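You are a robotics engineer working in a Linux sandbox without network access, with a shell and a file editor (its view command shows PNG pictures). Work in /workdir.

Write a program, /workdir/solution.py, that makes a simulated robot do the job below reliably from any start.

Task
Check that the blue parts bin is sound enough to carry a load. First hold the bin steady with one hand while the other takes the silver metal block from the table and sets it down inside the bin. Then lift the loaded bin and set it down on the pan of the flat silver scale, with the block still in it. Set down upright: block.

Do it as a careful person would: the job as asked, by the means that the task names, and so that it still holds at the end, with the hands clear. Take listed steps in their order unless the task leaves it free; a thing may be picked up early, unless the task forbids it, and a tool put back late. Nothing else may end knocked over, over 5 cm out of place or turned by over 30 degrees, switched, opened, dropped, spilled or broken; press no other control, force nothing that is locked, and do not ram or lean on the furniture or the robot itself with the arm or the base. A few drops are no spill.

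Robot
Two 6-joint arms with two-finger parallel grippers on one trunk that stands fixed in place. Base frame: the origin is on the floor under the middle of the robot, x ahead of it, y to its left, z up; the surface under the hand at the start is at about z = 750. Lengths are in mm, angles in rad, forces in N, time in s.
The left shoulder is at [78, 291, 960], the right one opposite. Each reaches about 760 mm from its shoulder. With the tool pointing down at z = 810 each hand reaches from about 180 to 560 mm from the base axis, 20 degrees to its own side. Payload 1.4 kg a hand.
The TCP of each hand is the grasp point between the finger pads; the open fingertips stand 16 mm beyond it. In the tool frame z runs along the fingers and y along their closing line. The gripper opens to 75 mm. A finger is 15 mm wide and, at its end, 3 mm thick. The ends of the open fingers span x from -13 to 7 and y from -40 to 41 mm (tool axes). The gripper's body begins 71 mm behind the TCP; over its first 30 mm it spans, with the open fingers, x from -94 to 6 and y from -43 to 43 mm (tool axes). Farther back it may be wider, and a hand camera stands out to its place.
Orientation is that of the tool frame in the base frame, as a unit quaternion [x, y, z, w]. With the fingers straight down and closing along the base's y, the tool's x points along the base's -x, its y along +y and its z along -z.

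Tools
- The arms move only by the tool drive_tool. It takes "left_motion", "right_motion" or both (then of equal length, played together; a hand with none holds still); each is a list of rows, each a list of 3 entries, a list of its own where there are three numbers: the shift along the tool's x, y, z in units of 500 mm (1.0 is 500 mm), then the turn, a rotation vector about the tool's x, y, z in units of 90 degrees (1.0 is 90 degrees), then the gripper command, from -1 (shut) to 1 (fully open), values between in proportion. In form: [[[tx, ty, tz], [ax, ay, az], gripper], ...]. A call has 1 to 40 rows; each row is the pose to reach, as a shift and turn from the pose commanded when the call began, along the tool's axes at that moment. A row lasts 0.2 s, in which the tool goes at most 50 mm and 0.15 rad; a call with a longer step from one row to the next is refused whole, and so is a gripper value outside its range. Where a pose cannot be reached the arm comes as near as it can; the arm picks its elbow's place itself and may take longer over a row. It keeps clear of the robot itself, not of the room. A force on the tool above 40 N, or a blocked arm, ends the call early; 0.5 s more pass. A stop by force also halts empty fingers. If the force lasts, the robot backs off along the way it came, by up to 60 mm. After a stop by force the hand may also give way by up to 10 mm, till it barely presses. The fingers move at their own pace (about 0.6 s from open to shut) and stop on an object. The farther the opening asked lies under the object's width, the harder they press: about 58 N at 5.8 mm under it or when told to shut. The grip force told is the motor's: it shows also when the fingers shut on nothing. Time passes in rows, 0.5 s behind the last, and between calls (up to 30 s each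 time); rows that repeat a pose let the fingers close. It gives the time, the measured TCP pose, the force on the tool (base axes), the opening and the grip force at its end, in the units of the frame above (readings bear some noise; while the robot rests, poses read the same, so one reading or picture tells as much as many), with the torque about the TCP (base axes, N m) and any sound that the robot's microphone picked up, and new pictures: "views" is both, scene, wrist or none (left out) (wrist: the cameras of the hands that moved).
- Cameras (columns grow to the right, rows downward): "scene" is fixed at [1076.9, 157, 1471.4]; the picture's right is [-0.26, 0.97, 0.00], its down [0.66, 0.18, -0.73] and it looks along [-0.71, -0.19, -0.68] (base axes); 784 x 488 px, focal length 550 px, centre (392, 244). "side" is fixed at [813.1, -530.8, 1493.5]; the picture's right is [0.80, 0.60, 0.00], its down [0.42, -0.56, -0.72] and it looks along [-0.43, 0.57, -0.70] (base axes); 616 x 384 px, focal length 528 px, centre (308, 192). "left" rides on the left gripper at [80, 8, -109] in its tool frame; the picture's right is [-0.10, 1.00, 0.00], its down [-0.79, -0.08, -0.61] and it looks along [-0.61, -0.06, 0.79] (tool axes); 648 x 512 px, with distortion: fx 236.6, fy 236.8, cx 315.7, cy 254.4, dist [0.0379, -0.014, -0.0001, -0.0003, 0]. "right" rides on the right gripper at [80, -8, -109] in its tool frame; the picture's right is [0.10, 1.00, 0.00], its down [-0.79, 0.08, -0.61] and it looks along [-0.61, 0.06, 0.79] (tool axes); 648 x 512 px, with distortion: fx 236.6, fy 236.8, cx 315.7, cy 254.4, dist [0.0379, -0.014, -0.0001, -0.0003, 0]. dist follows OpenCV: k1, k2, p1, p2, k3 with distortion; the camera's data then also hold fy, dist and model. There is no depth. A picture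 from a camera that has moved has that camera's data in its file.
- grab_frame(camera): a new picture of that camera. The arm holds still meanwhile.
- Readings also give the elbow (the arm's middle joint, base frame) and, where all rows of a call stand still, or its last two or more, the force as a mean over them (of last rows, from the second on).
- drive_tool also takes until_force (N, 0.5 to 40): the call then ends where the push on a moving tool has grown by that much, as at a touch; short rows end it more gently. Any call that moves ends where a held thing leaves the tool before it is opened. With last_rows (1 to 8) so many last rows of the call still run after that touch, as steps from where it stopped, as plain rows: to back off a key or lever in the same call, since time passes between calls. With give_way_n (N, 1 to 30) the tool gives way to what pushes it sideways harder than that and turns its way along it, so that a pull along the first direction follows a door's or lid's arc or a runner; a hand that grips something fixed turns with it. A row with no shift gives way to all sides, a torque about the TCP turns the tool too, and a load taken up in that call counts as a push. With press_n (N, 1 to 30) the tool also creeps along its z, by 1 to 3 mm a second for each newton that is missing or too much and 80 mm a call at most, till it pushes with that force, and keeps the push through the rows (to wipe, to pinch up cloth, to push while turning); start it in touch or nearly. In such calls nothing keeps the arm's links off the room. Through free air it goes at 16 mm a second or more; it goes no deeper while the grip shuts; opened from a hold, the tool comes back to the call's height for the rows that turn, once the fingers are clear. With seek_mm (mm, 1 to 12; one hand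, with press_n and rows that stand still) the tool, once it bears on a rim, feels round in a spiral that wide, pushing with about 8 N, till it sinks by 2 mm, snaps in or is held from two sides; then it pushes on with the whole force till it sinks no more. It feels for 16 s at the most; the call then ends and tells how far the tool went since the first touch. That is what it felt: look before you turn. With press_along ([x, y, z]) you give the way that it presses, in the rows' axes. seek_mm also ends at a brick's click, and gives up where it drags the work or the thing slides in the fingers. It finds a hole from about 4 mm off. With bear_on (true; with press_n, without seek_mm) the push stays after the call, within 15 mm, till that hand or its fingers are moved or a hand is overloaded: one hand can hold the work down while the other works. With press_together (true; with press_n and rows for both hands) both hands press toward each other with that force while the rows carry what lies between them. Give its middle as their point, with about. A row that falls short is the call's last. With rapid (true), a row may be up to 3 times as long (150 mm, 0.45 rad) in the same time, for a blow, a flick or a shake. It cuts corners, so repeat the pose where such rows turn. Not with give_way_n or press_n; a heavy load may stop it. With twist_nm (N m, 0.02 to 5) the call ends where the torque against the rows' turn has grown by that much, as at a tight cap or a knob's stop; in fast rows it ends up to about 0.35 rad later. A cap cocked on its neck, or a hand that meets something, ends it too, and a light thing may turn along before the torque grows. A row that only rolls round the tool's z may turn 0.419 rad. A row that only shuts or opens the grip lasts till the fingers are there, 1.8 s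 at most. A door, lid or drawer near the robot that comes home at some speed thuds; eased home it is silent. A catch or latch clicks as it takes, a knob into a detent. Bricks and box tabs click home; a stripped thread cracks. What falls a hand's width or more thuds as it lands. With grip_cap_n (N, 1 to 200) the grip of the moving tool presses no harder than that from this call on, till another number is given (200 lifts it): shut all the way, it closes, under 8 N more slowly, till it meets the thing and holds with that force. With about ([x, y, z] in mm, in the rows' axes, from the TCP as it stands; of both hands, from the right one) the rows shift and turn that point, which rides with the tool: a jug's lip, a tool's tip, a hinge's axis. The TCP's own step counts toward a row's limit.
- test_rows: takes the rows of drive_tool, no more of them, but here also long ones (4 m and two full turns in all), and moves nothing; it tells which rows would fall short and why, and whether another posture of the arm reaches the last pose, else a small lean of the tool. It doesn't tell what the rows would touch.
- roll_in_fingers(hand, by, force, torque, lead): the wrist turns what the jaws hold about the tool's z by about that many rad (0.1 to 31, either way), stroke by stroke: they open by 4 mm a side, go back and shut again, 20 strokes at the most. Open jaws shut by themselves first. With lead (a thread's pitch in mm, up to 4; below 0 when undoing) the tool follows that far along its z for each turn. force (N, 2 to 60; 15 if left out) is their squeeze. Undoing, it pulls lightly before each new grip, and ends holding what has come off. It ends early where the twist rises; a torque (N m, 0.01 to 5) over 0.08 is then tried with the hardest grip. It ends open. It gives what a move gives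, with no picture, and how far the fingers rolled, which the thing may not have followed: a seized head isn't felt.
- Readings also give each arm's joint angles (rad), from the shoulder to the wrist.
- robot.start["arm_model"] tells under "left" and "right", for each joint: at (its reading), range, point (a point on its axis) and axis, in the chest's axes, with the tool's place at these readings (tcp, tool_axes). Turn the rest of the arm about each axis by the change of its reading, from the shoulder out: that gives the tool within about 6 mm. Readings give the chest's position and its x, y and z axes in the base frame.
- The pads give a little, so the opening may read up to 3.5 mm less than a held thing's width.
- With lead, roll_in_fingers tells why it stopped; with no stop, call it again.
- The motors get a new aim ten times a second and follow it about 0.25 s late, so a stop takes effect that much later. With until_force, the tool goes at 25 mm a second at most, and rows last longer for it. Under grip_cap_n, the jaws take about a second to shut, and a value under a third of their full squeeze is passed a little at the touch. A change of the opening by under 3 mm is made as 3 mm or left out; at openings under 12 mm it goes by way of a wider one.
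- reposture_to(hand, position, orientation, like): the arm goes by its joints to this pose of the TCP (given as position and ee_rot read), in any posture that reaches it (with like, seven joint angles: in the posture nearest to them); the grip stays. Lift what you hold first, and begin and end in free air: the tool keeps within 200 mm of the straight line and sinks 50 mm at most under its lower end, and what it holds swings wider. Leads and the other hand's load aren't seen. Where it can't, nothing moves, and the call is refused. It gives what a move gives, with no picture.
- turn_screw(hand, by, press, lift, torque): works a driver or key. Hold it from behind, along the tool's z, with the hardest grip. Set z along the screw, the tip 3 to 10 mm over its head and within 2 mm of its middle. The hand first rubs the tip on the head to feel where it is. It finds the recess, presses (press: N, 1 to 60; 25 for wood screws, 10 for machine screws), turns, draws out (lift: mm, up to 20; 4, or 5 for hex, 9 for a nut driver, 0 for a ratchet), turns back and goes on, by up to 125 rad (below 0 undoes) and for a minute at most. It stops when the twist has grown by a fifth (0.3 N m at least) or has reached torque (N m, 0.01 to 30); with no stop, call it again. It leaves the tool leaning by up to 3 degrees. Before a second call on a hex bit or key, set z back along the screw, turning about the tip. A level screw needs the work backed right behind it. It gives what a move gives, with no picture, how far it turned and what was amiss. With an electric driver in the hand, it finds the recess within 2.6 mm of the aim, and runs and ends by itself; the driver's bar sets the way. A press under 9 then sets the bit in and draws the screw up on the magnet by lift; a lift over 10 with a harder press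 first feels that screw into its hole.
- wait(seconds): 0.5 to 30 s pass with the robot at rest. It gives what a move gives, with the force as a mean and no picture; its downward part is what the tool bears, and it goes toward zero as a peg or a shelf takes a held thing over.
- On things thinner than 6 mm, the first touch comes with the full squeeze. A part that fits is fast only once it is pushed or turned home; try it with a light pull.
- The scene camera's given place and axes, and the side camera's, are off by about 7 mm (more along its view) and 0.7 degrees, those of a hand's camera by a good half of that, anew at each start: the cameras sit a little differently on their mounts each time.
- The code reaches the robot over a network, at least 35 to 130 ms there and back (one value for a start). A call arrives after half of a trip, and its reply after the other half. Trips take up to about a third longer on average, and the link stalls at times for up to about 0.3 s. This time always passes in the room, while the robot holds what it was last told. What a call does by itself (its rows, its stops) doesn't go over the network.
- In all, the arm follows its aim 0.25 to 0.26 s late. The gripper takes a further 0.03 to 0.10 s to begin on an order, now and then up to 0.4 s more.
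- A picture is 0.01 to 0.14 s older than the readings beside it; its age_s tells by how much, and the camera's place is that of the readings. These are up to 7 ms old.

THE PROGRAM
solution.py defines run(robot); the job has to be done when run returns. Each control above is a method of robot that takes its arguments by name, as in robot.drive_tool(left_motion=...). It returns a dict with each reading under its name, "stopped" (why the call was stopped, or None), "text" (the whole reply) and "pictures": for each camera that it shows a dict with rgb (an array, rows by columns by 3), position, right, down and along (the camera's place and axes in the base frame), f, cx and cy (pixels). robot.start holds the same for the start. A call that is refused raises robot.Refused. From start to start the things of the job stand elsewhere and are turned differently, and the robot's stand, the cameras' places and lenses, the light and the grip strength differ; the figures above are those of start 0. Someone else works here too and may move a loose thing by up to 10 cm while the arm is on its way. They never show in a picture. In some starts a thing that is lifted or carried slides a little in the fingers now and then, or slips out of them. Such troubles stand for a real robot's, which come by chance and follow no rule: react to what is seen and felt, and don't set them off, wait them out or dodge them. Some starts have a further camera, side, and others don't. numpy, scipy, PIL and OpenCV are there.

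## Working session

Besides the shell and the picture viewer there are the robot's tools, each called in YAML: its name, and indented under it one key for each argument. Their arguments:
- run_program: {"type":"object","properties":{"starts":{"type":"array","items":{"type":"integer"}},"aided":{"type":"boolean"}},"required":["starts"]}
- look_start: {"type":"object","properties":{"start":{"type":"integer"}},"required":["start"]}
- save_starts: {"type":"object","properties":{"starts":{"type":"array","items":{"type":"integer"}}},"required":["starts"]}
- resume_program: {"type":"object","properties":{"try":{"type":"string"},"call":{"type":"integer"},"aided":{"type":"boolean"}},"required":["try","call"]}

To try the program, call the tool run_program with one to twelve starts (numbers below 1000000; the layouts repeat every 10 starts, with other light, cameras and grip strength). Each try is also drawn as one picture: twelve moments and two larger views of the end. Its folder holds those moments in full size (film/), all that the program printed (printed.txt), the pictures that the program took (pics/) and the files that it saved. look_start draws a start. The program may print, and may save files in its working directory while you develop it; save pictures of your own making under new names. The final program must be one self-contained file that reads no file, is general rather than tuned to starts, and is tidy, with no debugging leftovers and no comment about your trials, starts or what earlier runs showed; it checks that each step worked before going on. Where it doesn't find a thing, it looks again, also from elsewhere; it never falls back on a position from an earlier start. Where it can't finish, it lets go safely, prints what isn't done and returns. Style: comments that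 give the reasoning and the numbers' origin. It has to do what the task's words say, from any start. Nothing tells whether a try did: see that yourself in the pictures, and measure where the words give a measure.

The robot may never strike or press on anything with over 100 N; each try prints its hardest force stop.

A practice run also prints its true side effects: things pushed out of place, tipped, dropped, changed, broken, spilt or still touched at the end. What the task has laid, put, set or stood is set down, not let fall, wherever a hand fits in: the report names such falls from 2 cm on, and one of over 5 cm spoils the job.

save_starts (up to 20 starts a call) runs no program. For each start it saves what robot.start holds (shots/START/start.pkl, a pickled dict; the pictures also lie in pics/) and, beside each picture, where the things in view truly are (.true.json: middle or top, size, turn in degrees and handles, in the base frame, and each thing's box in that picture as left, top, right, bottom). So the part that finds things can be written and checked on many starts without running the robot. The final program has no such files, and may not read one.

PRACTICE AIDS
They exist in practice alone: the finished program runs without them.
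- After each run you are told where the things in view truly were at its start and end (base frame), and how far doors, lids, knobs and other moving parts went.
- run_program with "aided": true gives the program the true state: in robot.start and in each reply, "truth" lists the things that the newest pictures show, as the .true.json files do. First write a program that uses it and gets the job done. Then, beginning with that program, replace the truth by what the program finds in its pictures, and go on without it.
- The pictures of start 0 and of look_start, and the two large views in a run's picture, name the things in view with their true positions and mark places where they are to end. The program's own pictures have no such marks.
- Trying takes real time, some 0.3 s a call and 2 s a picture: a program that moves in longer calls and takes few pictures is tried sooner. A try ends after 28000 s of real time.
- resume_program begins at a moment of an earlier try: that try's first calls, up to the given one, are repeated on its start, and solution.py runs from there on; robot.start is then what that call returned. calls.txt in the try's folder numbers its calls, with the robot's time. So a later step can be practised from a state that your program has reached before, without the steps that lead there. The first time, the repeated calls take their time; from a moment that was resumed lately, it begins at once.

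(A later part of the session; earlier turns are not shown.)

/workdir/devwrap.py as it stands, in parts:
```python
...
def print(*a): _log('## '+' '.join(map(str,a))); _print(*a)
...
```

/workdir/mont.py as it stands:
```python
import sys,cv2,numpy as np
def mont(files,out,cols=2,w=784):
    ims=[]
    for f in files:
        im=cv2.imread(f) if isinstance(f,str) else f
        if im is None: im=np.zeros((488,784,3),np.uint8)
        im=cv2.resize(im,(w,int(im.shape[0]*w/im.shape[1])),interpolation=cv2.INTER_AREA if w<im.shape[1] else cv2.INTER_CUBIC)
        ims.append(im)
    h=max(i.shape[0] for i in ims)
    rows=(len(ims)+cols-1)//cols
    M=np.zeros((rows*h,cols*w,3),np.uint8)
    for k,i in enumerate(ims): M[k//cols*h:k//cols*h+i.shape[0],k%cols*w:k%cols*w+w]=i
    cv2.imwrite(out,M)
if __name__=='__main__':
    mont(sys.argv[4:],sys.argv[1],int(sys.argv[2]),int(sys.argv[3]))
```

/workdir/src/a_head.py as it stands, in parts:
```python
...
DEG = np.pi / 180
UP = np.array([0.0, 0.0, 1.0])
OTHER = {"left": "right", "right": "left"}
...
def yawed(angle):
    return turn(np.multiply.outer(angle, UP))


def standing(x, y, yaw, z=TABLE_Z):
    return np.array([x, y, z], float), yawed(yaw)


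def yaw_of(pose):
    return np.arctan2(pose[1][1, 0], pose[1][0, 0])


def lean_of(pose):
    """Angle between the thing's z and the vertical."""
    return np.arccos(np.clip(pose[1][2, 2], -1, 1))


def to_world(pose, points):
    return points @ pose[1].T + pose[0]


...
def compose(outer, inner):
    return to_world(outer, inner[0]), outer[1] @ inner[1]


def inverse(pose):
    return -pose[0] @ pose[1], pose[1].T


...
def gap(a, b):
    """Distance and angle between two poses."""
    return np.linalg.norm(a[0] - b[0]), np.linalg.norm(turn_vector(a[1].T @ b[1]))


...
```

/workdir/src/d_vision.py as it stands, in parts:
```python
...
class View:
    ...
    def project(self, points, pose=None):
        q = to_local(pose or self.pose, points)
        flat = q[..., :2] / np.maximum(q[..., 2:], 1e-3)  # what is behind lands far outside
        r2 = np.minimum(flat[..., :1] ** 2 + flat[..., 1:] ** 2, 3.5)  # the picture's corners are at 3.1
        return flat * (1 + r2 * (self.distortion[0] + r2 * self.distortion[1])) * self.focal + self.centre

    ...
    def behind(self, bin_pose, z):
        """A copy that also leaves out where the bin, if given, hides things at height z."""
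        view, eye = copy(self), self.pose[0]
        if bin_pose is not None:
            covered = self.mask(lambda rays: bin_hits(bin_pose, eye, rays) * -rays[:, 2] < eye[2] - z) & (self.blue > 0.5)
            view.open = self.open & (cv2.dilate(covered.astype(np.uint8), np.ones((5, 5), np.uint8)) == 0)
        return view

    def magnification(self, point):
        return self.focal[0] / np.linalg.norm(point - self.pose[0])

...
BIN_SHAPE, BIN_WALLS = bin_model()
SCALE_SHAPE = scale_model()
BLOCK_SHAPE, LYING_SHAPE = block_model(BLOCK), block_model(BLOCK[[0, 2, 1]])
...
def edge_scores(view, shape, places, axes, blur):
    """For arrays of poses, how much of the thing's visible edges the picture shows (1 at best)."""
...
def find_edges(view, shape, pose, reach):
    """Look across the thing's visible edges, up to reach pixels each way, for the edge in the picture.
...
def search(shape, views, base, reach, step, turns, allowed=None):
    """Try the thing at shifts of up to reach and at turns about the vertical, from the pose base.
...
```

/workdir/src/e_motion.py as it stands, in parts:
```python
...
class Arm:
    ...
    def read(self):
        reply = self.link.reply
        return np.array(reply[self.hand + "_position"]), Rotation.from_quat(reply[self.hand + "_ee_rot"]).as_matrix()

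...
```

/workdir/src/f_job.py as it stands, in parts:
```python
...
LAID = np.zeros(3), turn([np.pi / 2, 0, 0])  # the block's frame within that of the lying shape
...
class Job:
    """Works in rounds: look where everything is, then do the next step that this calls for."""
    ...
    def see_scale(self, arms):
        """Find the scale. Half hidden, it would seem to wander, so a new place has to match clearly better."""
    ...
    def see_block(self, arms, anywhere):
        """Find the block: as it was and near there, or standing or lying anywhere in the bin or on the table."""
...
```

```bash
cd /workdir && ls runs/ && cut -c1-170 runs/006_start2/log.txt | head -150
```

```text
002_start0
003_start0
003_start2
004_start1
004_start10
004_start3
004_start4
004_start5
004_start6
004_start8
004_start9
006_start0
006_start2
0 0s see_bin 1.40 (557 -22 812 y28 t0) [557 -27 812 y28 t0] sc si ri[-8,-3,4,1,0,1]
0 0s see_scale 1.54 (712 114 768 y-135 t0) [713 107 768 y-135 t0] sc si
0 0s see_block 1.87 (473 -170 787 y-10 t0) [474 -175 787 y-11 t0] sc si le[-4,3,3,2,0,0] ri[-7,-3,4,2,0,1]
5 15s see_bin 0.99 (557 -22 813 y28 t0) [557 -27 812 y28 t0] sc le[-4,4,-8,1,1,1]
9 18s see_bin 0.68 (550 -8 813 y28 t0) [557 -27 812 y28 t0] sc
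13 27s take bin left open 2.9 grip [72.2 30.  97.6] 58
16 27s see_bin 1.02 (551 -8 813 y27 t0) [558 -26 813 y27 t0] sc ri[-9,2,2,1,-1,2]
20 32s see_block 1.37 (473 -170 787 y-10 t0) [474 -175 787 y-11 t0] sc si ri[-9,-2,0,0,0,1]
24 34s see_block 1.40 (473 -170 787 y-11 t0) [474 -175 787 y-11 t0] sc si ri[-9,0,0,0,0,2]
28 41s take block right open 35.8 grip [ 0.3  0.9 23.1] 35
  STOP stopped in row 8 (right hand): the held thing left the tool; the commanded pose is now the measured one
## Trouble: it slipped out of the right hand.
34 48s see_bin 0.87 (550 -8 813 y27 t0) [558 -26 813 y28 t0] sc ri[-9,3,0,1,-1,2]
34 48s see_scale 1.60 (712 113 768 y-135 t0) [713 107 768 y-135 t0] sc si
34 48s see_block 1.25 (491 -173 787 y-15 t0) [493 -179 787 y-14 t0] sc si ri[-7,0,1,1,-2,1]
38 56s see_block 1.35 (491 -173 787 y-15 t0) [493 -179 787 y-14 t0] sc si ri[-2,0,1,1,-2,0]
42 58s see_block 1.31 (491 -173 787 y-15 t0) [493 -179 787 y-14 t0] sc si ri[0,1,1,1,-2,0]
46 66s take block right open 35.8 grip [-1.8  0.1 21.5] 35
50 72s watch_block 0.76 (487 -171 936 y-16 t1) [489 -178 934 y-14 t2] grip [ 3.6 -1.4 22.1] 35
53 78s watch_block 0.73 (573 -44 935 y-62 t11) [569 -56 929 y-60 t3] grip [ 4.5 -9.5 23.2] 46
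## Trouble: the block has slid too far in the fingers.
61 99s set_down (491 -173 787 y-15 t0) held (494 -171 798 y-15 t1) F [-6.2, -0.7, 7.3]
67 106s see_bin 0.99 (550 -7 813 y27 t0) [557 -26 812 y28 t0] sc ri[-7,-2,4,1,-1,2]
67 106s see_scale 1.59 (711 113 768 y-135 t0) [713 107 768 y-135 t0] sc si
67 106s see_block 1.09 (497 -161 787 y-15 t0) [499 -167 787 y-16 t0] sc si ri[-5,-4,3,1,-2,1]
71 114s see_block 1.16 (497 -162 787 y-14 t0) [499 -167 787 y-16 t0] sc si ri[0,-2,3,1,-1,1]
75 117s see_block 1.05 (497 -161 787 y-15 t0) [499 -167 787 y-16 t0] sc ri[1,-2,2,1,-1,1]
78 124s take block right open 35.8 grip [ 1.3  0.8 25.5] 45
81 128s watch_block 0.75 (495 -162 936 y-15 t1) [496 -167 933 y-15 t1] grip [ 3.6 -0.1 23.4] 45
84 132s watch_block 0.70 (419 -189 938 y-0 t1) [423 -192 936 y0 t1] grip [ 4.1 -0.8 23.8] 46
88 139s set_down (420 -190 788 y0 t0) held (419 -189 788 y-0 t0) F [-4.5, -0.1, 5.9]
93 145s see_bin 1.08 (556 -20 813 y27 t0) [557 -26 812 y28 t0] sc ri[2,-5,1,2,-1,0]
93 145s see_scale 1.59 (711 113 768 y-135 t0) [713 107 768 y-135 t0] sc si
93 145s see_block 1.48 (420 -187 787 y-1 t0) [423 -193 787 y-1 t0] sc si ri[2,-3,3,2,-1,0]
97 151s see_block 1.41 (421 -188 787 y-2 t0) [423 -193 787 y-1 t0] sc si ri[1,-2,4,2,-1,0]
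101 153s see_block 0.90 (420 -187 787 y-2 t0) [423 -193 787 y-1 t0] si ri[2,-2,4,1,-1,0]
104 159s take block right open 35.8 grip [-1.3 -0.6 21.5] 35
  STOP stopped in row 8 (right hand): the held thing left the tool; the commanded pose is now the measured one
## Trouble: it slipped out of the right hand.
110 166s see_bin 1.08 (549 -8 813 y27 t0) [557 -26 812 y28 t0] sc ri[-5,1,3,2,-1,2]
110 166s see_scale 1.59 (711 113 768 y-135 t0) [713 107 768 y-135 t0] sc si
110 166s see_block 1.79 (418 -221 768 y-10 t90) [421 -226 768 y-10 t90] sc si ri[-5,-2,3,1,-1,1]
114 174s see_block 1.64 (418 -221 768 y-10 t90) [421 -226 768 y-10 t90] sc si ri[0,-1,4,1,-2,1]
118 177s see_block 1.06 (417 -220 768 y-10 t90) [421 -226 768 y-10 t90] si ri[1,-2,3,1,-2,0]
121 183s take block right open 35.8 grip [-0.1  2.7 12.7] 45
124 186s watch_block 0.50 (413 -220 816 y-13 t78) [415 -226 819 y-10 t89] grip [ 3.8  4.2 14.3] 34
127 196s watch_block 0.76 (394 -225 818 y41 t9) [389 -213 820 y40 t14] grip [ 4.7  8.8 18.1] 25
131 202s set_down (390 -220 788 y40 t0) held (391 -219 787 y40 t1) F [-2.7, -1.1, 6.1]
136 206s see_bin 0.66 (548 -7 813 y27 t0) [557 -25 812 y28 t0] sc
136 206s see_scale 1.59 (710 113 768 y-135 t0) [713 107 768 y-135 t0] sc si
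136 206s see_block 0.67 (607 -295 768 y50 t90) [375 -196 787 y40 t0] sc si
140 219s see_block 0.68 (607 -294 768 y49 t90) [375 -196 787 y40 t0] sc si
## Trouble: the right hand does not see the block.
145 225s see_bin 1.19 (556 -21 813 y27 t0) [557 -25 812 y28 t0] sc ri[-8,-5,2,1,-2,1]
145 225s see_scale 1.58 (711 113 768 y-135 t0) [713 107 768 y-135 t0] sc si
145 225s see_block 1.35 (372 -191 787 y41 t0) [375 -196 787 y40 t0] sc si ri[-7,-4,3,1,-2,1]
149 235s see_block 1.43 (373 -191 787 y41 t0) [375 -196 787 y40 t0] sc si ri[-14,2,0,1,1,1]
153 238s see_block 0.68 (372 -195 787 y41 t0) [375 -196 787 y40 t0] ri[-13,3,0,0,1,1]
157 245s take block right open 35.8 grip [-1.1  0.8 22.4] 35
  STOP stopped in row 8 (right hand): the held thing left the tool; the commanded pose is now the measured one
## Trouble: it slipped out of the right hand.
163 254s see_bin 0.93 (549 -8 813 y27 t0) [557 -25 812 y28 t0] sc ri[-13,5,0,1,-1,1]
163 254s see_scale 1.60 (711 113 768 y-135 t0) [713 107 768 y-135 t0] sc si
163 254s see_block 1.53 (422 -173 768 y-74 t90) [426 -178 768 y-104 t90] sc si ri[-11,2,1,0,-2,0]
167 261s see_block 1.65 (422 -173 768 y-74 t90) [426 -178 768 y-104 t90] sc si ri[-10,0,0,0,-1,0]
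171 264s see_block 0.87 (385 -113 768 y-72 t90) [388 -119 768 y111 t90] sc si
## Trouble: the block is not where it was.
176 269s see_bin 1.08 (548 -7 813 y27 t0) [557 -25 812 y28 t0] sc ri[-14,4,0,1,-2,1]
176 269s see_scale 1.59 (710 113 768 y-135 t0) [713 107 768 y-135 t0] sc si
176 269s see_block 1.60 (384 -113 768 y-73 t90) [388 -119 768 y111 t90] sc si ri[-12,2,1,1,-2,0]
180 277s see_block 1.68 (385 -112 768 y-73 t90) [388 -119 768 y111 t90] sc si ri[-11,-1,1,0,0,1]
184 280s see_block 1.22 (384 -113 768 y-73 t90) [388 -119 768 y111 t90] sc si ri[-11,-1,0,-1,0,1]
187 286s take block right open 35.8 grip [-0.6  4.1 11.6] 45
190 289s watch_block 0.60 (380 -111 821 y-75 t88) [386 -116 818 y-170 t91] grip [2.9 1.4 7.7] 43
194 305s watch_block 0.59 (365 -133 820 y60 t7) [379 -132 819 y-30 t173] grip [3.8 8.8 8.6] 50
197 310s set_down (360 -130 788 y60 t0) held (363 -128 788 y60 t2) F [-1.7, 2.6, 4.4]
202 314s see_bin 0.68 (547 -7 813 y27 t0) [557 -25 813 y28 t0] sc
202 314s see_scale 1.59 (710 114 768 y-135 t0) [713 107 768 y-135 t0] sc si
202 314s see_block 0.90 (371 -122 787 y-27 t0) [376 -126 788 y-30 t178] sc ri[-5,8,3,0,1,2]
206 324s see_block 1.45 (372 -121 787 y-28 t0) [376 -126 788 y-30 t178] sc si ri[-3,2,3,0,-1,2]
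210 328s see_block 1.05 (373 -120 787 y-28 t0) [376 -126 788 y-30 t178] si ri[-2,-1,2,0,0,1]
213 334s take block right open 35.8 grip [-0.1  0.1 23. ] 35
  STOP stopped in row 12 (right hand): the held thing left the tool; the commanded pose is now the measured one
  SND ['heard: thud']
## Trouble: it slipped out of the right hand.
218 340s see_bin 1.05 (555 -20 813 y27 t0) [557 -25 812 y28 t0] sc ri[-7,-3,4,1,-1,1]
218 340s see_scale 1.59 (710 114 768 y-135 t0) [713 107 768 y-135 t0] sc si
218 340s see_block 1.58 (305 -139 768 y-45 t90) [309 -145 768 y-45 t90] sc si ri[-7,-2,5,1,-1,1]
222 347s see_block 1.79 (305 -139 768 y-45 t90) [309 -145 768 y-45 t90] sc si ri[-6,-2,5,1,0,1]
226 351s see_block 1.11 (304 -138 768 y-45 t90) [309 -145 768 y-45 t90] si ri[-7,-2,2,0,0,1]
229 358s take block right open 35.8 grip [ 0.4  3.4 12.2] 45
232 361s watch_block 0.65 (298 -139 820 y-46 t89) [302 -144 817 y-45 t91] grip [ 3.7  1.  11.4] 44
236 375s watch_block 0.70 (335 -97 823 y-160 t2) [338 -98 831 y-161 t177] grip [ 5.7  2.2 12.7] 43
239 380s set_down (330 -100 788 y-160 t0) held (333 -101 780 y-160 t1) F [-3.6, -0.7, 2.4]
244 384s see_bin 0.68 (548 -7 813 y27 t0) [557 -25 812 y28 t0] sc
244 384s see_scale 1.60 (709 114 768 y-135 t0) [713 107 768 y-135 t0] sc si
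244 384s see_block 0.71 (608 -296 768 y51 t90) [338 -103 787 y-160 t180] sc si
248 394s see_block 0.87 (610 -296 768 y51 t90) [338 -103 787 y-160 t180] sc si ri[-23,6,-7,-1,0,0]
252 397s see_block 0.55 (642 -349 768 y-40 t90) [338 -103 787 y-160 t180] ri[-23,5,-11,0,-2,0]
## Trouble: the block is not where it was.
257 405s see_bin 0.95 (554 -19 813 y27 t0) [557 -25 812 y28 t0] sc ri[-21,3,-5,1,-3,-1]
257 405s see_scale 1.52 (710 114 768 y-135 t0) [713 107 768 y-135 t0] sc si
257 405s see_block 1.31 (333 -96 787 y18 t0) [338 -103 787 y-160 t180] sc si ri[-19,1,-1,1,-3,-1]
261 414s see_block 1.28 (332 -96 787 y19 t0) [338 -103 787 y-160 t180] sc si ri[-6,2,-1,3,-2,-3]
265 417s see_block 0.73 (331 -97 787 y20 t0) [338 -103 787 y-160 t180] si ri[-2,3,1,2,-2,-3]
269 424s take block right open 36.0 grip [-0.8  0.4 22.7] 35
272 429s watch_block 0.71 (327 -97 937 y18 t2) [335 -104 937 y-156 t177] grip [ 4.5 -1.9 24.9] 33
274 437s watch_block 0.78 (569 -59 939 y-61 t2) [568 -72 937 y124 t178] grip [ 4.3 -1.1 24.5] 31
277 443s set_down (575 -58 792 y-63 t0) held (577 -58 794 y-63 t0) F [2.2, 0.5, 2.6]
282 449s see_bin 0.71 (547 -6 813 y27 t0) [557 -25 812 y28 t0] sc ri[-7,9,-3,2,0,0]
282 449s see_scale 1.58 (709 114 768 y-135 t0) [713 107 768 y-135 t0] sc si
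282 449s see_block 1.32 (569 -66 792 y31 t0) [574 -74 791 y121 t180] sc si ri[-6,0,1,0,0,1]
292 465s watch_bin 0.88 (555 -15 852 y28 t2) [559 -23 851 y28 t1] blk [577 -72 829 y121 t179]
292 465s see_scale 1.59 (709 116 768 y-135 t0) [713 107 768 y-135 t0] sc si
297 471s watch_bin 0.85 (597 30 860 y60 t1) [602 23 861 y60 t2] blk [641 -9 838 y153 t178]
297 471s see_scale 1.04 (709 116 768 y-135 t0) [713 107 768 y-135 t0] sc si
301 475s watch_bin 0.78 (657 63 860 y88 t2) [662 55 862 y88 t2] blk [712 46 840 y-179 t178]
301 475s see_scale 0.63 (708 116 768 y-135 t0) [713 107 768 y-135 t0] si
306 482s watch_bin 0.75 (714 98 859 y124 t0) [718 89 860 y125 t1] blk [764 112 840 y-142 t179]
306 482s see_scale 0.89 (708 116 768 y-135 t0) [713 107 768 y-135 t0] si ri
312 486s watch_bin 0.78 (708 101 849 y124 t0) [711 92 849 y125 t1] blk [757 115 828 y-142 t179]
314 492s set_down (708 99 768 y124 t0) held (703 96 763 y125 t2) F [-6.4, 5.1, -1.4]
321 502s see_bin 1.26 (704 96 830 y126 t0) [708 88 830 y126 t0] sc si le[-11,11,-3,0,0,0]
321 502s see_scale 0.56 (695 132 768 y-135 t0) [713 107 768 y-135 t0] le
321 502s see_block 1.16 (750 120 809 y127 t0) [754 112 809 y-141 t180] sc si
## Done: the bin stands on the scale's pan with the block upright in it.
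```

```bash
cd /workdir && cat > rp.py <<'EOF'
# offline replay helpers
import time,sys,pickle,glob
exec(''.join(open(f'/workdir/src/{n}.py').read() for n in('a_head','b_arm_model','c_plan','d_vision','e_motion','f_job')))
from mont import mont
np.set_printoptions(precision=1,suppress=True,linewidth=200)
class FakeRobot:
    def __init__(s,rec):
        s.pics={c:{**p,'rgb':cv2.imdecode(p['rgb'],1)} for c,p in rec['pics'].items()}
        s.start={**rec['reply'],'pictures':s.pics}
    def grab_frame(s,camera): raise KeyError(camera)
def load(d):
    R=pickle.load(open(d+'/rec.pkl','rb'))
    for i,r in enumerate(R):
        if r['pics'] is None: r['pics']=R[i-1]['pics']
    return R
def job_of(rec):
    j=Job(FakeRobot(rec))
    for n,p in rec['pre'].items(): setattr(j,n,p)
    for c,(e,l) in rec['mounts'].items():
        if c in j.cameras.mounts: j.cameras.mounts[c].error=e; j.cameras.mounts[c].leeway=l
    for h,g in rec['grips'].items(): j.arms[h].grip=g
    j.holder=rec['holder'] and j.arms[rec['holder']]
    return j
def view(j,c):
    v=j.cameras.view(c); v.rgb=j.link.pictures[c]['rgb']; return v
def draw(v,things,zoom=1,crop=None,shade=True):
    im=np.ascontiguousarray(v.rgb[...,::-1]).copy()
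    if shade: im[~v.open]=im[~v.open]*[1,.6,1]
    im=cv2.resize(im,None,fx=zoom,fy=zoom,interpolation=cv2.INTER_CUBIC)
    for shape,pose in things:
        l,a,f,w=find_edges(v,shape,pose,3)
        for q,ww in zip(v.project(to_world(pose,l)),w):
            cv2.circle(im,tuple(np.round((q+.5)*zoom-.5).astype(int).tolist()),1,(0,255,0) if ww>.5 else (0,0,255),-1)
    if crop is not None:
        c=np.clip(v.project(crop[0]),crop[1],v.size-crop[1]); a=((c-crop[1])*zoom).astype(int); n=int(2*crop[1]*zoom)
        im=im[a[1]:a[1]+n,a[0]:a[0]+n]
    return im
def tc(rec,name):
    t=rec['truth'][{'bin':'blue parts bin','block':'short test block','scale':'parts scale pan'}[name]]
    return np.array(t.get('centre',t.get('top')),float)
def P(p,mid=0): return 'None' if p is None else f"({' '.join('%d'%round(v) for v in to_world(p,mid*UP))} y{np.degrees(yaw_of(p)):.0f} t{np.degrees(lean_of(p)):.0f})"
def grid(ims,cols,out):
    h=max(i.shape[0] for i in ims); w=max(i.shape[1] for i in ims)
    rows=-(-len(ims)//cols); G=np.zeros((rows*h,cols*w,3),np.uint8)
    for k,i in enumerate(ims): G[k//cols*h:k//cols*h+i.shape[0],k%cols*w:k%cols*w+i.shape[1]]=i
    cv2.imwrite(out,G)
EOF
cat > t6.py <<'EOF'
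from rp import *
R=load('runs/006_start2')
ims=[]
for r in R:
    if r['name'] in('see_block','watch_block') and r['n'] in (20,24,50,110,114,118,127,149,153,163,167,180,184,194,206,210,222,226,261,265):
        j=job_of(r); v=view(j,'right')
        im=draw(v,[],2,(tc(r,'block'),75),shade=False)
        cv2.putText(im,f"{r['n']} t{r['truth']['short test block'].get('tilt',0):.0f} y{r['truth']['short test block']['yaw']:.0f}",(5,15),0,.5,(0,0,255),1)
        ims.append(im)
grid(ims,5,'v/a.png')
print(R[5]['truth'])
EOF
export OMP_NUM_THREADS=1 OPENBLAS_NUM_THREADS=1; python3 t6.py
```

```text
{'blue parts bin': {'name': 'blue parts bin', 'centre': [558.0, -26.0, 813.0], 'size': [150.0, 235.0, 125.0], 'yaw': 27.0, 'tilt': 0, 'foot_top_z': [750.0, 876.0], 'handles': [[611.0, -128.0, 815.0]]}, 'short test block': {'name': 'short test block', 'centre': [474.0, -175.0, 787.0], 'size': [36.0, 36.0, 75.0], 'yaw': -11.0, 'tilt': 0, 'foot_top_z': [750.0, 825.0]}, 'cover bin': {'name': 'cover bin', 'top': [558.0, -26.0, 754.0], 'size': [136.0, 221.0], 'yaw': 27.0}, 'parts scale pan': {'name': 'parts scale pan', 'top': [713.0, 107.0, 768.0], 'size': [146.0, 140.0], 'yaw': -135.0}, 'parts scale tare button': {'name': 'parts scale tare button', 'centre': [600.0, 142.0, 769.0], 'handles': [[600.0, 142.0, 771.0]], 'moves': 'slides', 'axis': [0.0, 0.0, -1.0], 'now': -0.0, 'shut_open': [0.0, 2.0]}, 'usb stick': {'name': 'usb stick', 'centre': [352.0, -375.0, 754.0], 'size': [18.0, 8.0, 56.0], 'yaw': -65.0, 'tilt': 90, 'foot_top_z': [750.0, 758.0]}, 'speed dial': {'name': 'speed dial', 'centre': [523.0, -385.0, 804.0], 'handles': [[523.0, -385.0, 810.0]], 'moves': 'turns', 'axis': [0.0, 0.0, -1.0], 'pivot': [523.0, -385.0, 796.0], 'now': 70.0, 'shut_open': [0.0, 70.0]}, 'probe button': {'name':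 'probe button', 'centre': [552.0, -354.0, 798.0], 'handles': [[552.0, -354.0, 803.0]], 'moves': 'slides', 'axis': [0.0, 0.0, -1.0], 'now': -0.0, 'shut_open': [0.0, 3.0]}, 'down button': {'name': 'down button', 'centre': [573.0, -329.0, 798.0], 'handles': [[573.0, -329.0, 803.0]], 'moves': 'slides', 'axis': [0.0, 0.0, -1.0], 'now': -0.0, 'shut_open': [0.0, 3.0]}, 'power switch': {'name': 'power switch', 'centre': [608.0, -300.0, 798.0], 'handles': [[610.0, -301.0, 802.0]], 'moves': 'turns', 'axis': [0.63, 0.78, 0.0], 'pivot': [608.0, -299.0, 796.0], 'now': 20.0, 'shut_open': [0.0, 20.0]}, 'cycle button': {'name': 'cycle button', 'centre': [575.0, -373.0, 798.0], 'handles': [[575.0, -373.0, 803.0]], 'moves': 'slides', 'axis': [0.0, 0.0, -1.0], 'now': -0.0, 'shut_open': [0.0, 3.0]}, 'up button': {'name': 'up button', 'centre': [595.0, -347.0, 798.0], 'handles': [[595.0, -347.0, 803.0]], 'moves': 'slides', 'axis': [0.0, 0.0, -1.0], 'now': -0.0, 'shut_open': [0.0, 3.0]}, 'parts scale': {'name': 'parts scale', 'centre': [700.0, 120.0, 759.0], 'size': [170.0, 220.0, 18.0], 'yaw': -135.0, 'tilt': 0, 'foot_top_z': [750.0, 768.0]}, 'jog box': {'name': 'jog box', 'centre': [593.0, -366.0, 773.0], 'size': [180.0, 136.0, 46.0], 'yaw': -129.0, 'tilt': 0, 'foot_top_z': [750.0, 796.0]}, 'emergency stop': {'name': 'emergency stop', 'centre': [569.0, -423.0, 815.0], 'handles': [[569.0, -423.0, 822.0]], 'moves': 'slides', 'axis': [0.0, 0.0, -1.0], 'now': 0.0, 'shut_open': [0.0, 7.0]}}
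```

View /workdir/v/a.png

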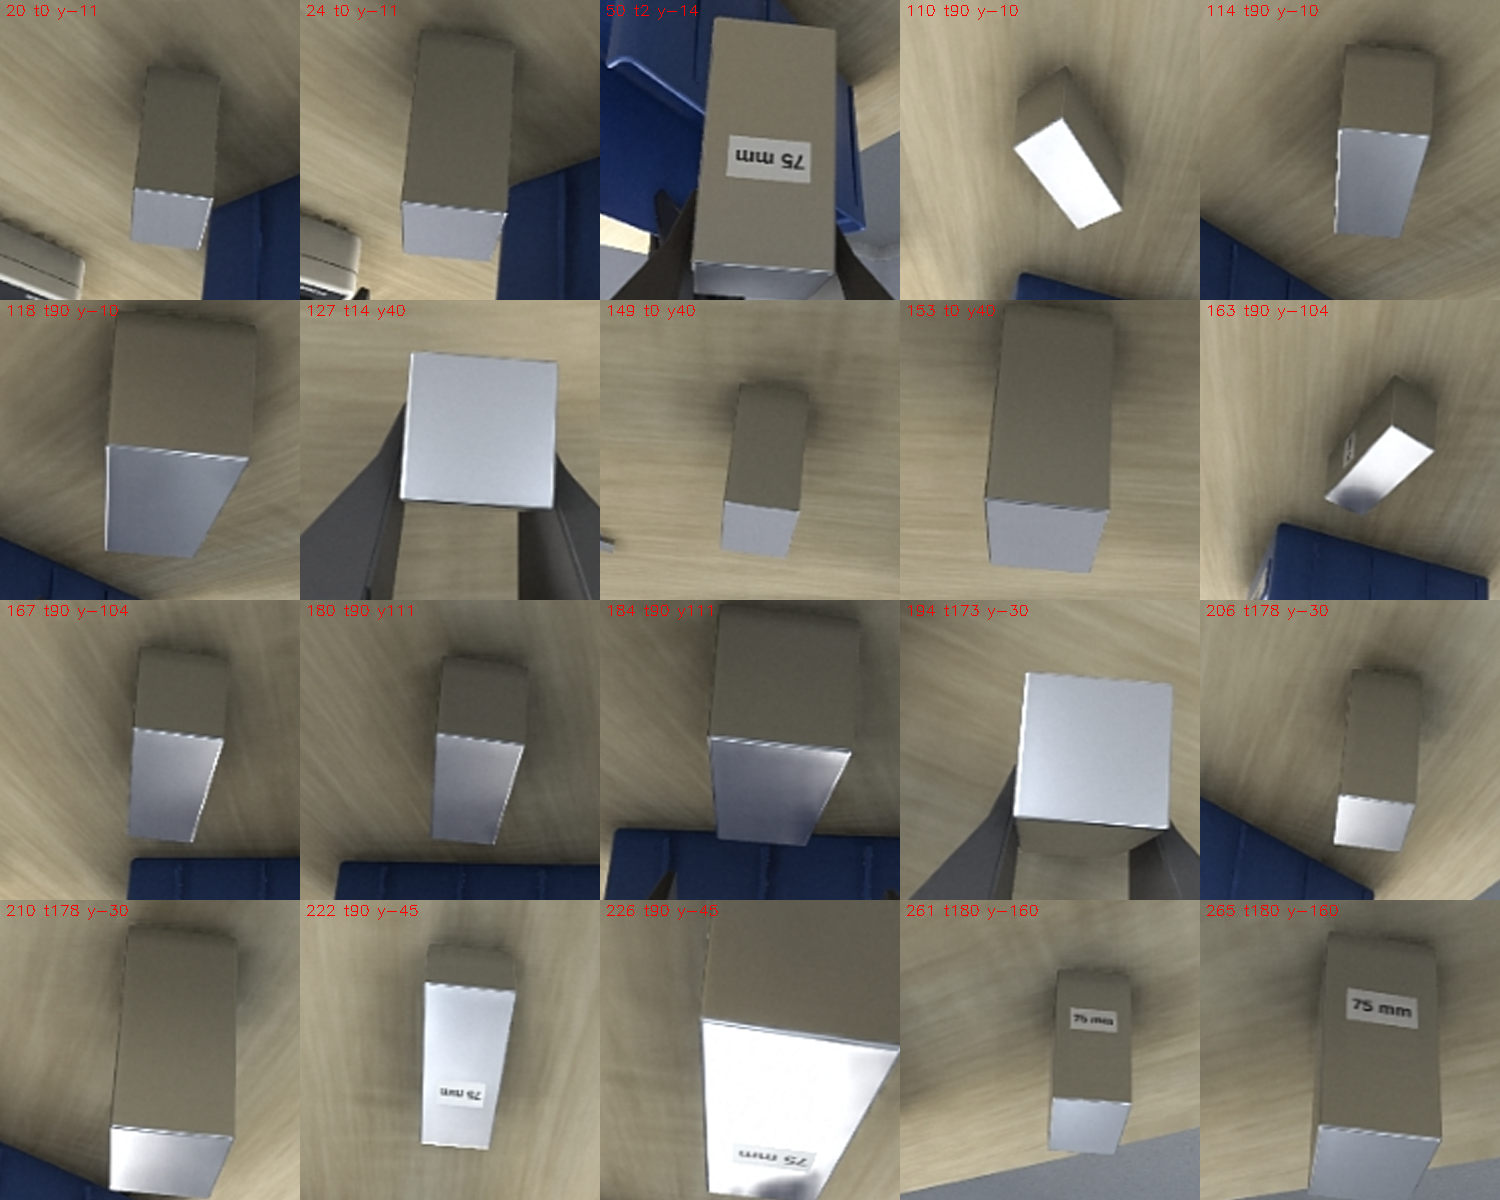

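```bash
cd /workdir && cat > t7.py <<'EOF'
from rp import *
R=load('runs/006_start2')
ims=[]
for r in R:
    if r['name']=='see_bin' and r['n'] in (9,16,136):
        j=job_of(r); vs=[view(j,c) for c in j.link.pictures]
        T=standing(557,-22,28*DEG)
        m=search(BIN_SHAPE,vs,j.bin,130,10,np.arange(0,360,7.5)*DEG)
        print(r['n'],[(v.camera,round(s,2),P(p)) for v,(s,p) in zip(vs,m)])
        print('   at truth',[round(edge_scores(v,BIN_SHAPE,T[0][None],T[1][None],2)[0],2) for v in vs])
        for v in vs:
            if v.camera in OTHER: ims.append(cv2.resize(draw(v,[(BIN_SHAPE,T)],1),(506,400)))
            else: ims.append(draw(v,[(BIN_SHAPE,T)],2,(T[0]+60*UP,100)))
grid(ims,3,'v/a.png')
EOF
export OMP_NUM_THREADS=1 OPENBLAS_NUM_THREADS=1; python3 t7.py
```

```text
9 [('scene', np.float64(0.68), '(547 -12 750 y28 t0)'), ('side', np.float64(0.0), '(547 -12 750 y28 t0)'), ('left', np.float64(0.37), '(557 -32 750 y28 t0)')]
   at truth [np.float64(0.54), np.float64(0.56), np.float64(0.23)]
16 [('scene', np.float64(0.65), '(550 -8 750 y28 t0)'), ('side', np.float64(0.0), '(550 -8 750 y28 t0)'), ('right', np.float64(0.61), '(560 -8 750 y28 t0)')]
   at truth [np.float64(0.56), np.float64(0.62), np.float64(0.54)]
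136 [('scene', np.float64(0.66), '(549 -8 750 y27 t0)'), ('side', np.float64(0.0), '(549 -8 750 y27 t0)'), ('right', np.float64(0.27), '(559 -28 750 y27 t0)')]
   at truth [np.float64(0.53), np.float64(0.56), np.float64(0.01)]
```

View /workdir/v/a.png

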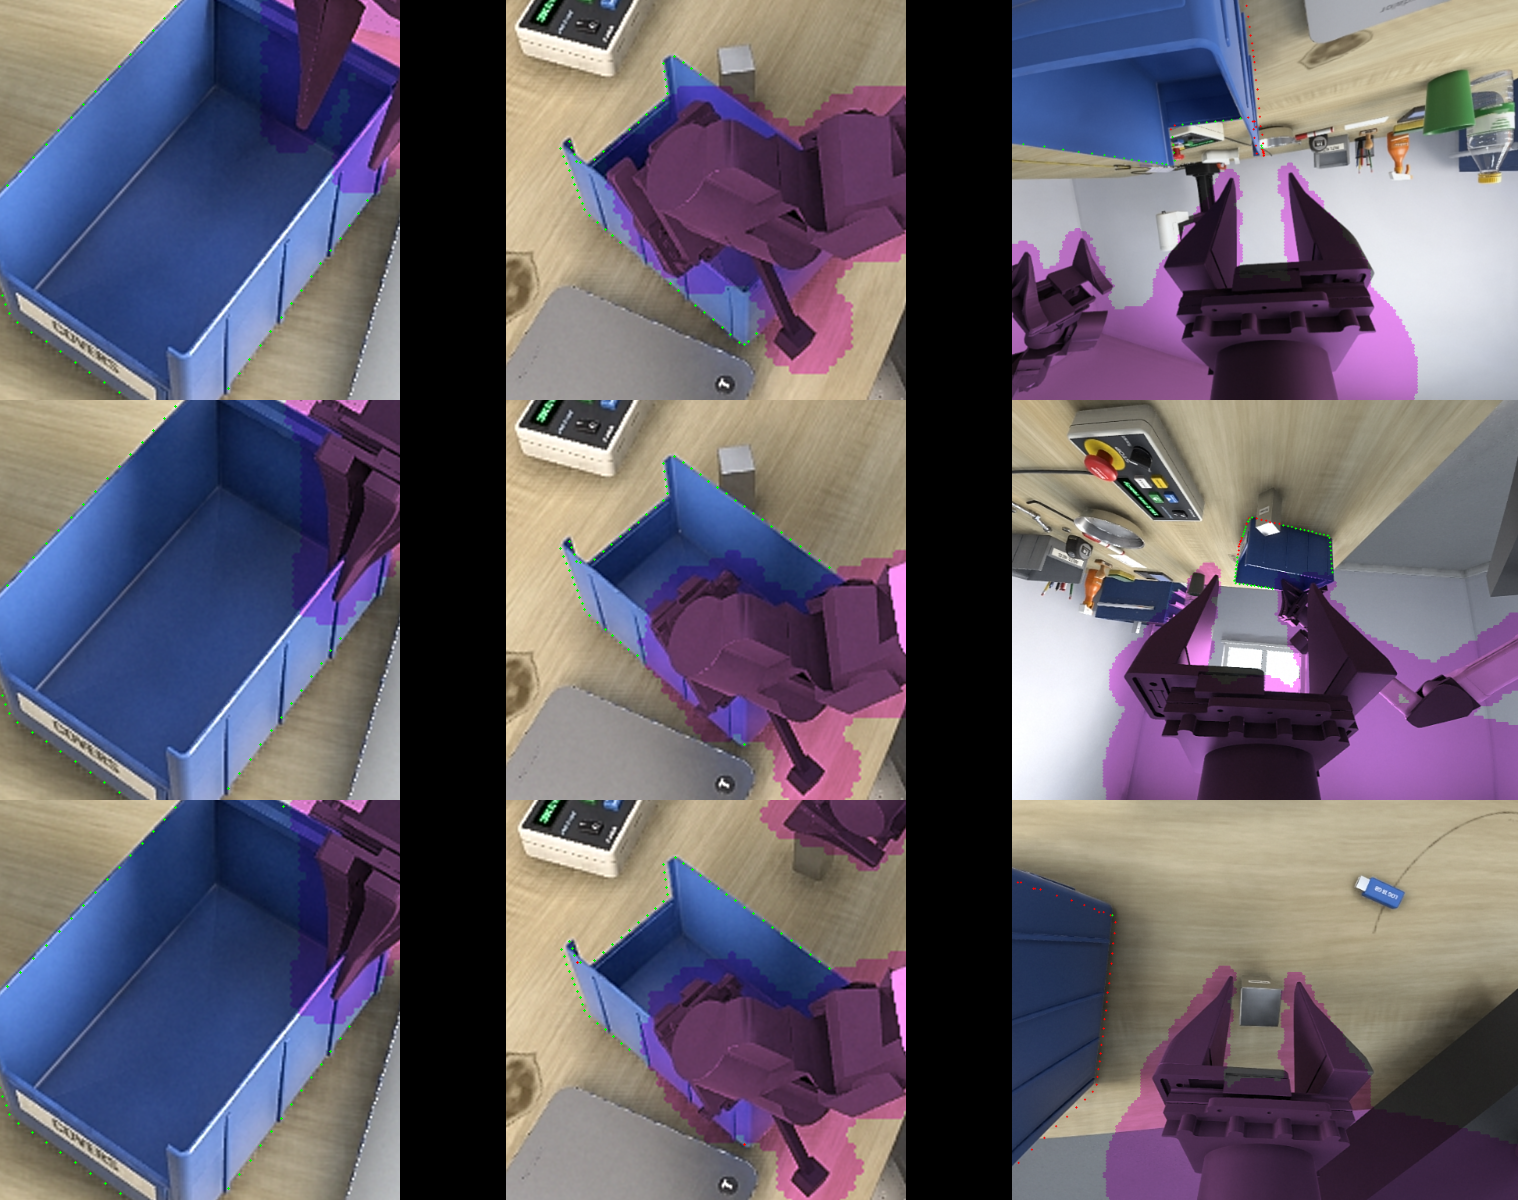

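```bash
cd /workdir && cat > t7.py <<'EOF'
from rp import *
R=load('runs/006_start2')
ims=[]
for r in R:
    if r['name']=='see_block' and r['n'] in (136,248):
        j=job_of(r); f=j.see_block([j.arms['right']],anywhere=True)
        print(r['n'],f.score,P(f.pose))
        for c in ('scene','side','right'):
            v=view(j,c)
            for w in f.views:
                if w.camera==c: v.error=w.error
            T=compose(f.pose,inverse(LAID))
            ims.append(draw(v,[(LYING_SHAPE,T)],4 if c!='right' else 2,(T[0],45 if c!='right' else 90)))
R=load('runs/006_start0')
for r in R:
    if r['name']=='see_scale':
        j=job_of(r); f=j.see_scale(j.free_arms)
        print(r['n'],f.score,P(f.pose),[v.camera for v in f.views])
        if gap(f.pose or j.scale,j.scale or f.pose)[0]>15 and len(ims)<12:
            for c in j.link.pictures:
                v=view(j,c).behind(j.bin,768)
                ims.append(draw(v,[(SCALE_SHAPE,f.pose)],1.5,(f.pose[0],120)))
grid(ims,3,'v/a.png')
EOF
export OMP_NUM_THREADS=1 OPENBLAS_NUM_THREADS=1; python3 t7.py
```

```text
136 0.6734282201236914 (607 -295 768 y50 t90)
248 0.6757243064201888 (606 -294 768 y51 t90)
0 2.00489275794248 (675 160 750 y-135 t0) ['scene', 'side', 'left']
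39 1.4599194929026242 (674 159 750 y-135 t0) ['scene', 'side']
50 1.425709900488584 (674 159 750 y-135 t0) ['scene', 'side']
57 1.1570777789648814 (674 159 750 y-135 t0) ['scene', 'side']
62 0.8635202778200629 (673 160 750 y-135 t0) ['scene', 'side']
68 0.0 None []
72 0.8816930601278063 (703 137 750 y-48 t0) ['side', 'right']
78 0.0 None []
84 0.6595050696014758 (672 157 750 y44 t0) ['right']
89 0.5124784384439011 (670 155 750 y44 t0) ['right']
95 0.8774759142795086 (679 149 750 y-134 t0) ['side', 'right']
100 0.5918444618899871 (676 145 750 y-130 t0) ['right']
113 0.8284221833257902 (668 152 750 y-134 t0) ['left', 'right']
```

View /workdir/v/a.png

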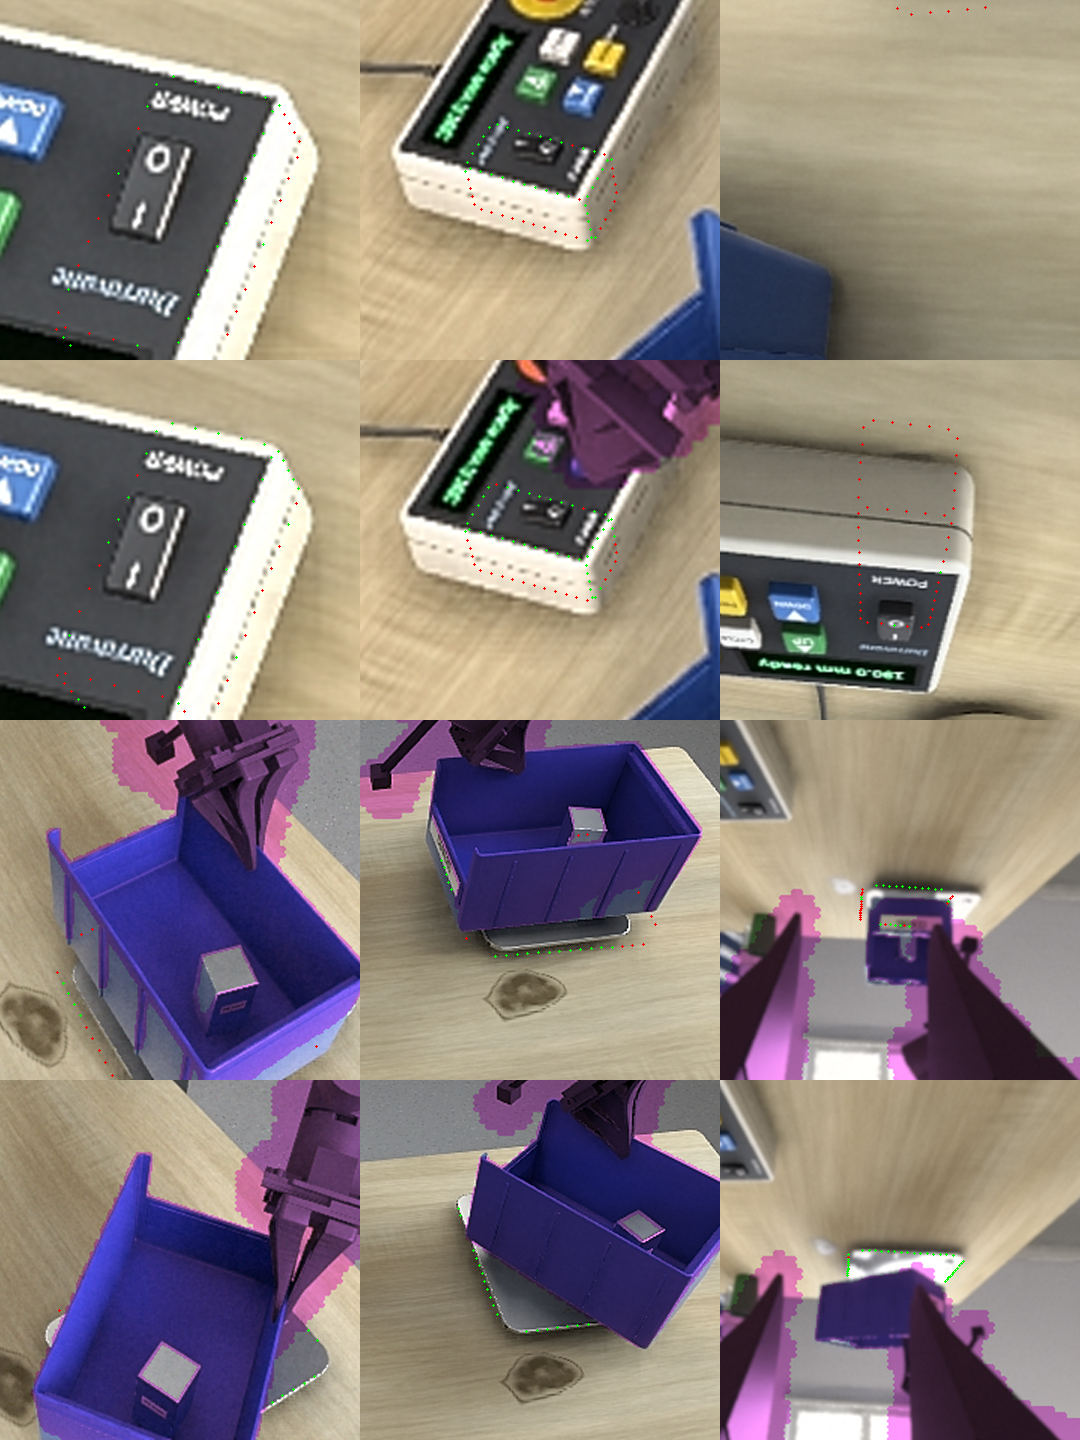

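```bash
cd /workdir && cat > t8.py <<'EOF'
from rp import *
ims=[]
def rect(v,block,k,res=3):
    z,x=np.mgrid[37.5:-37.5:-1/res,-18:18:1/res]
    pts=np.stack([x,-18+0*x,z],-1)@yawed(k*np.pi/2).T
    px=v.project(to_world(block,pts)).astype(np.float32)
    return cv2.remap(v.rgb[...,::-1],px[...,0],px[...,1],cv2.INTER_CUBIC)
for d in('runs/006_start2','runs/006_start0'):
  for r in load(d):
    if r['name']=='see_block' and r['n'] in (0,16,20,34,38,42,67,163,222,226,261,265,24,282,321,39,113,50):
        j=job_of(r); f=j.see_block([j.arms[h] for h in r['args'][0]],**r['kw'])
        if not f.score: continue
        for w in f.views:
            w.rgb=j.link.pictures[w.camera]['rgb']
            for k in range(4):
                n=f.pose[1]@yawed(k*np.pi/2)@[0,-1,0]; e=w.pose[0]-f.pose[0]-18*n
                c=n@e/np.linalg.norm(e)
                if c>.3:
                    im=rect(w,f.pose,k); im=cv2.copyMakeBorder(im,24,2,2,2,0)
                    cv2.putText(im,f"{r['n']}{w.camera[:2]} {c:.1f} {w.magnification(f.pose[0]):.1f}",(2,15),0,.42,(0,255,255),1)
                    ims.append(im)
print(len(ims))
grid(ims,15,'v/a.png')
EOF
export OMP_NUM_THREADS=1 OPENBLAS_NUM_THREADS=1; time python3 t8.py
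```

```text
63
real	0m29.904s
user	0m27.667s
sys	0m1.581s
```

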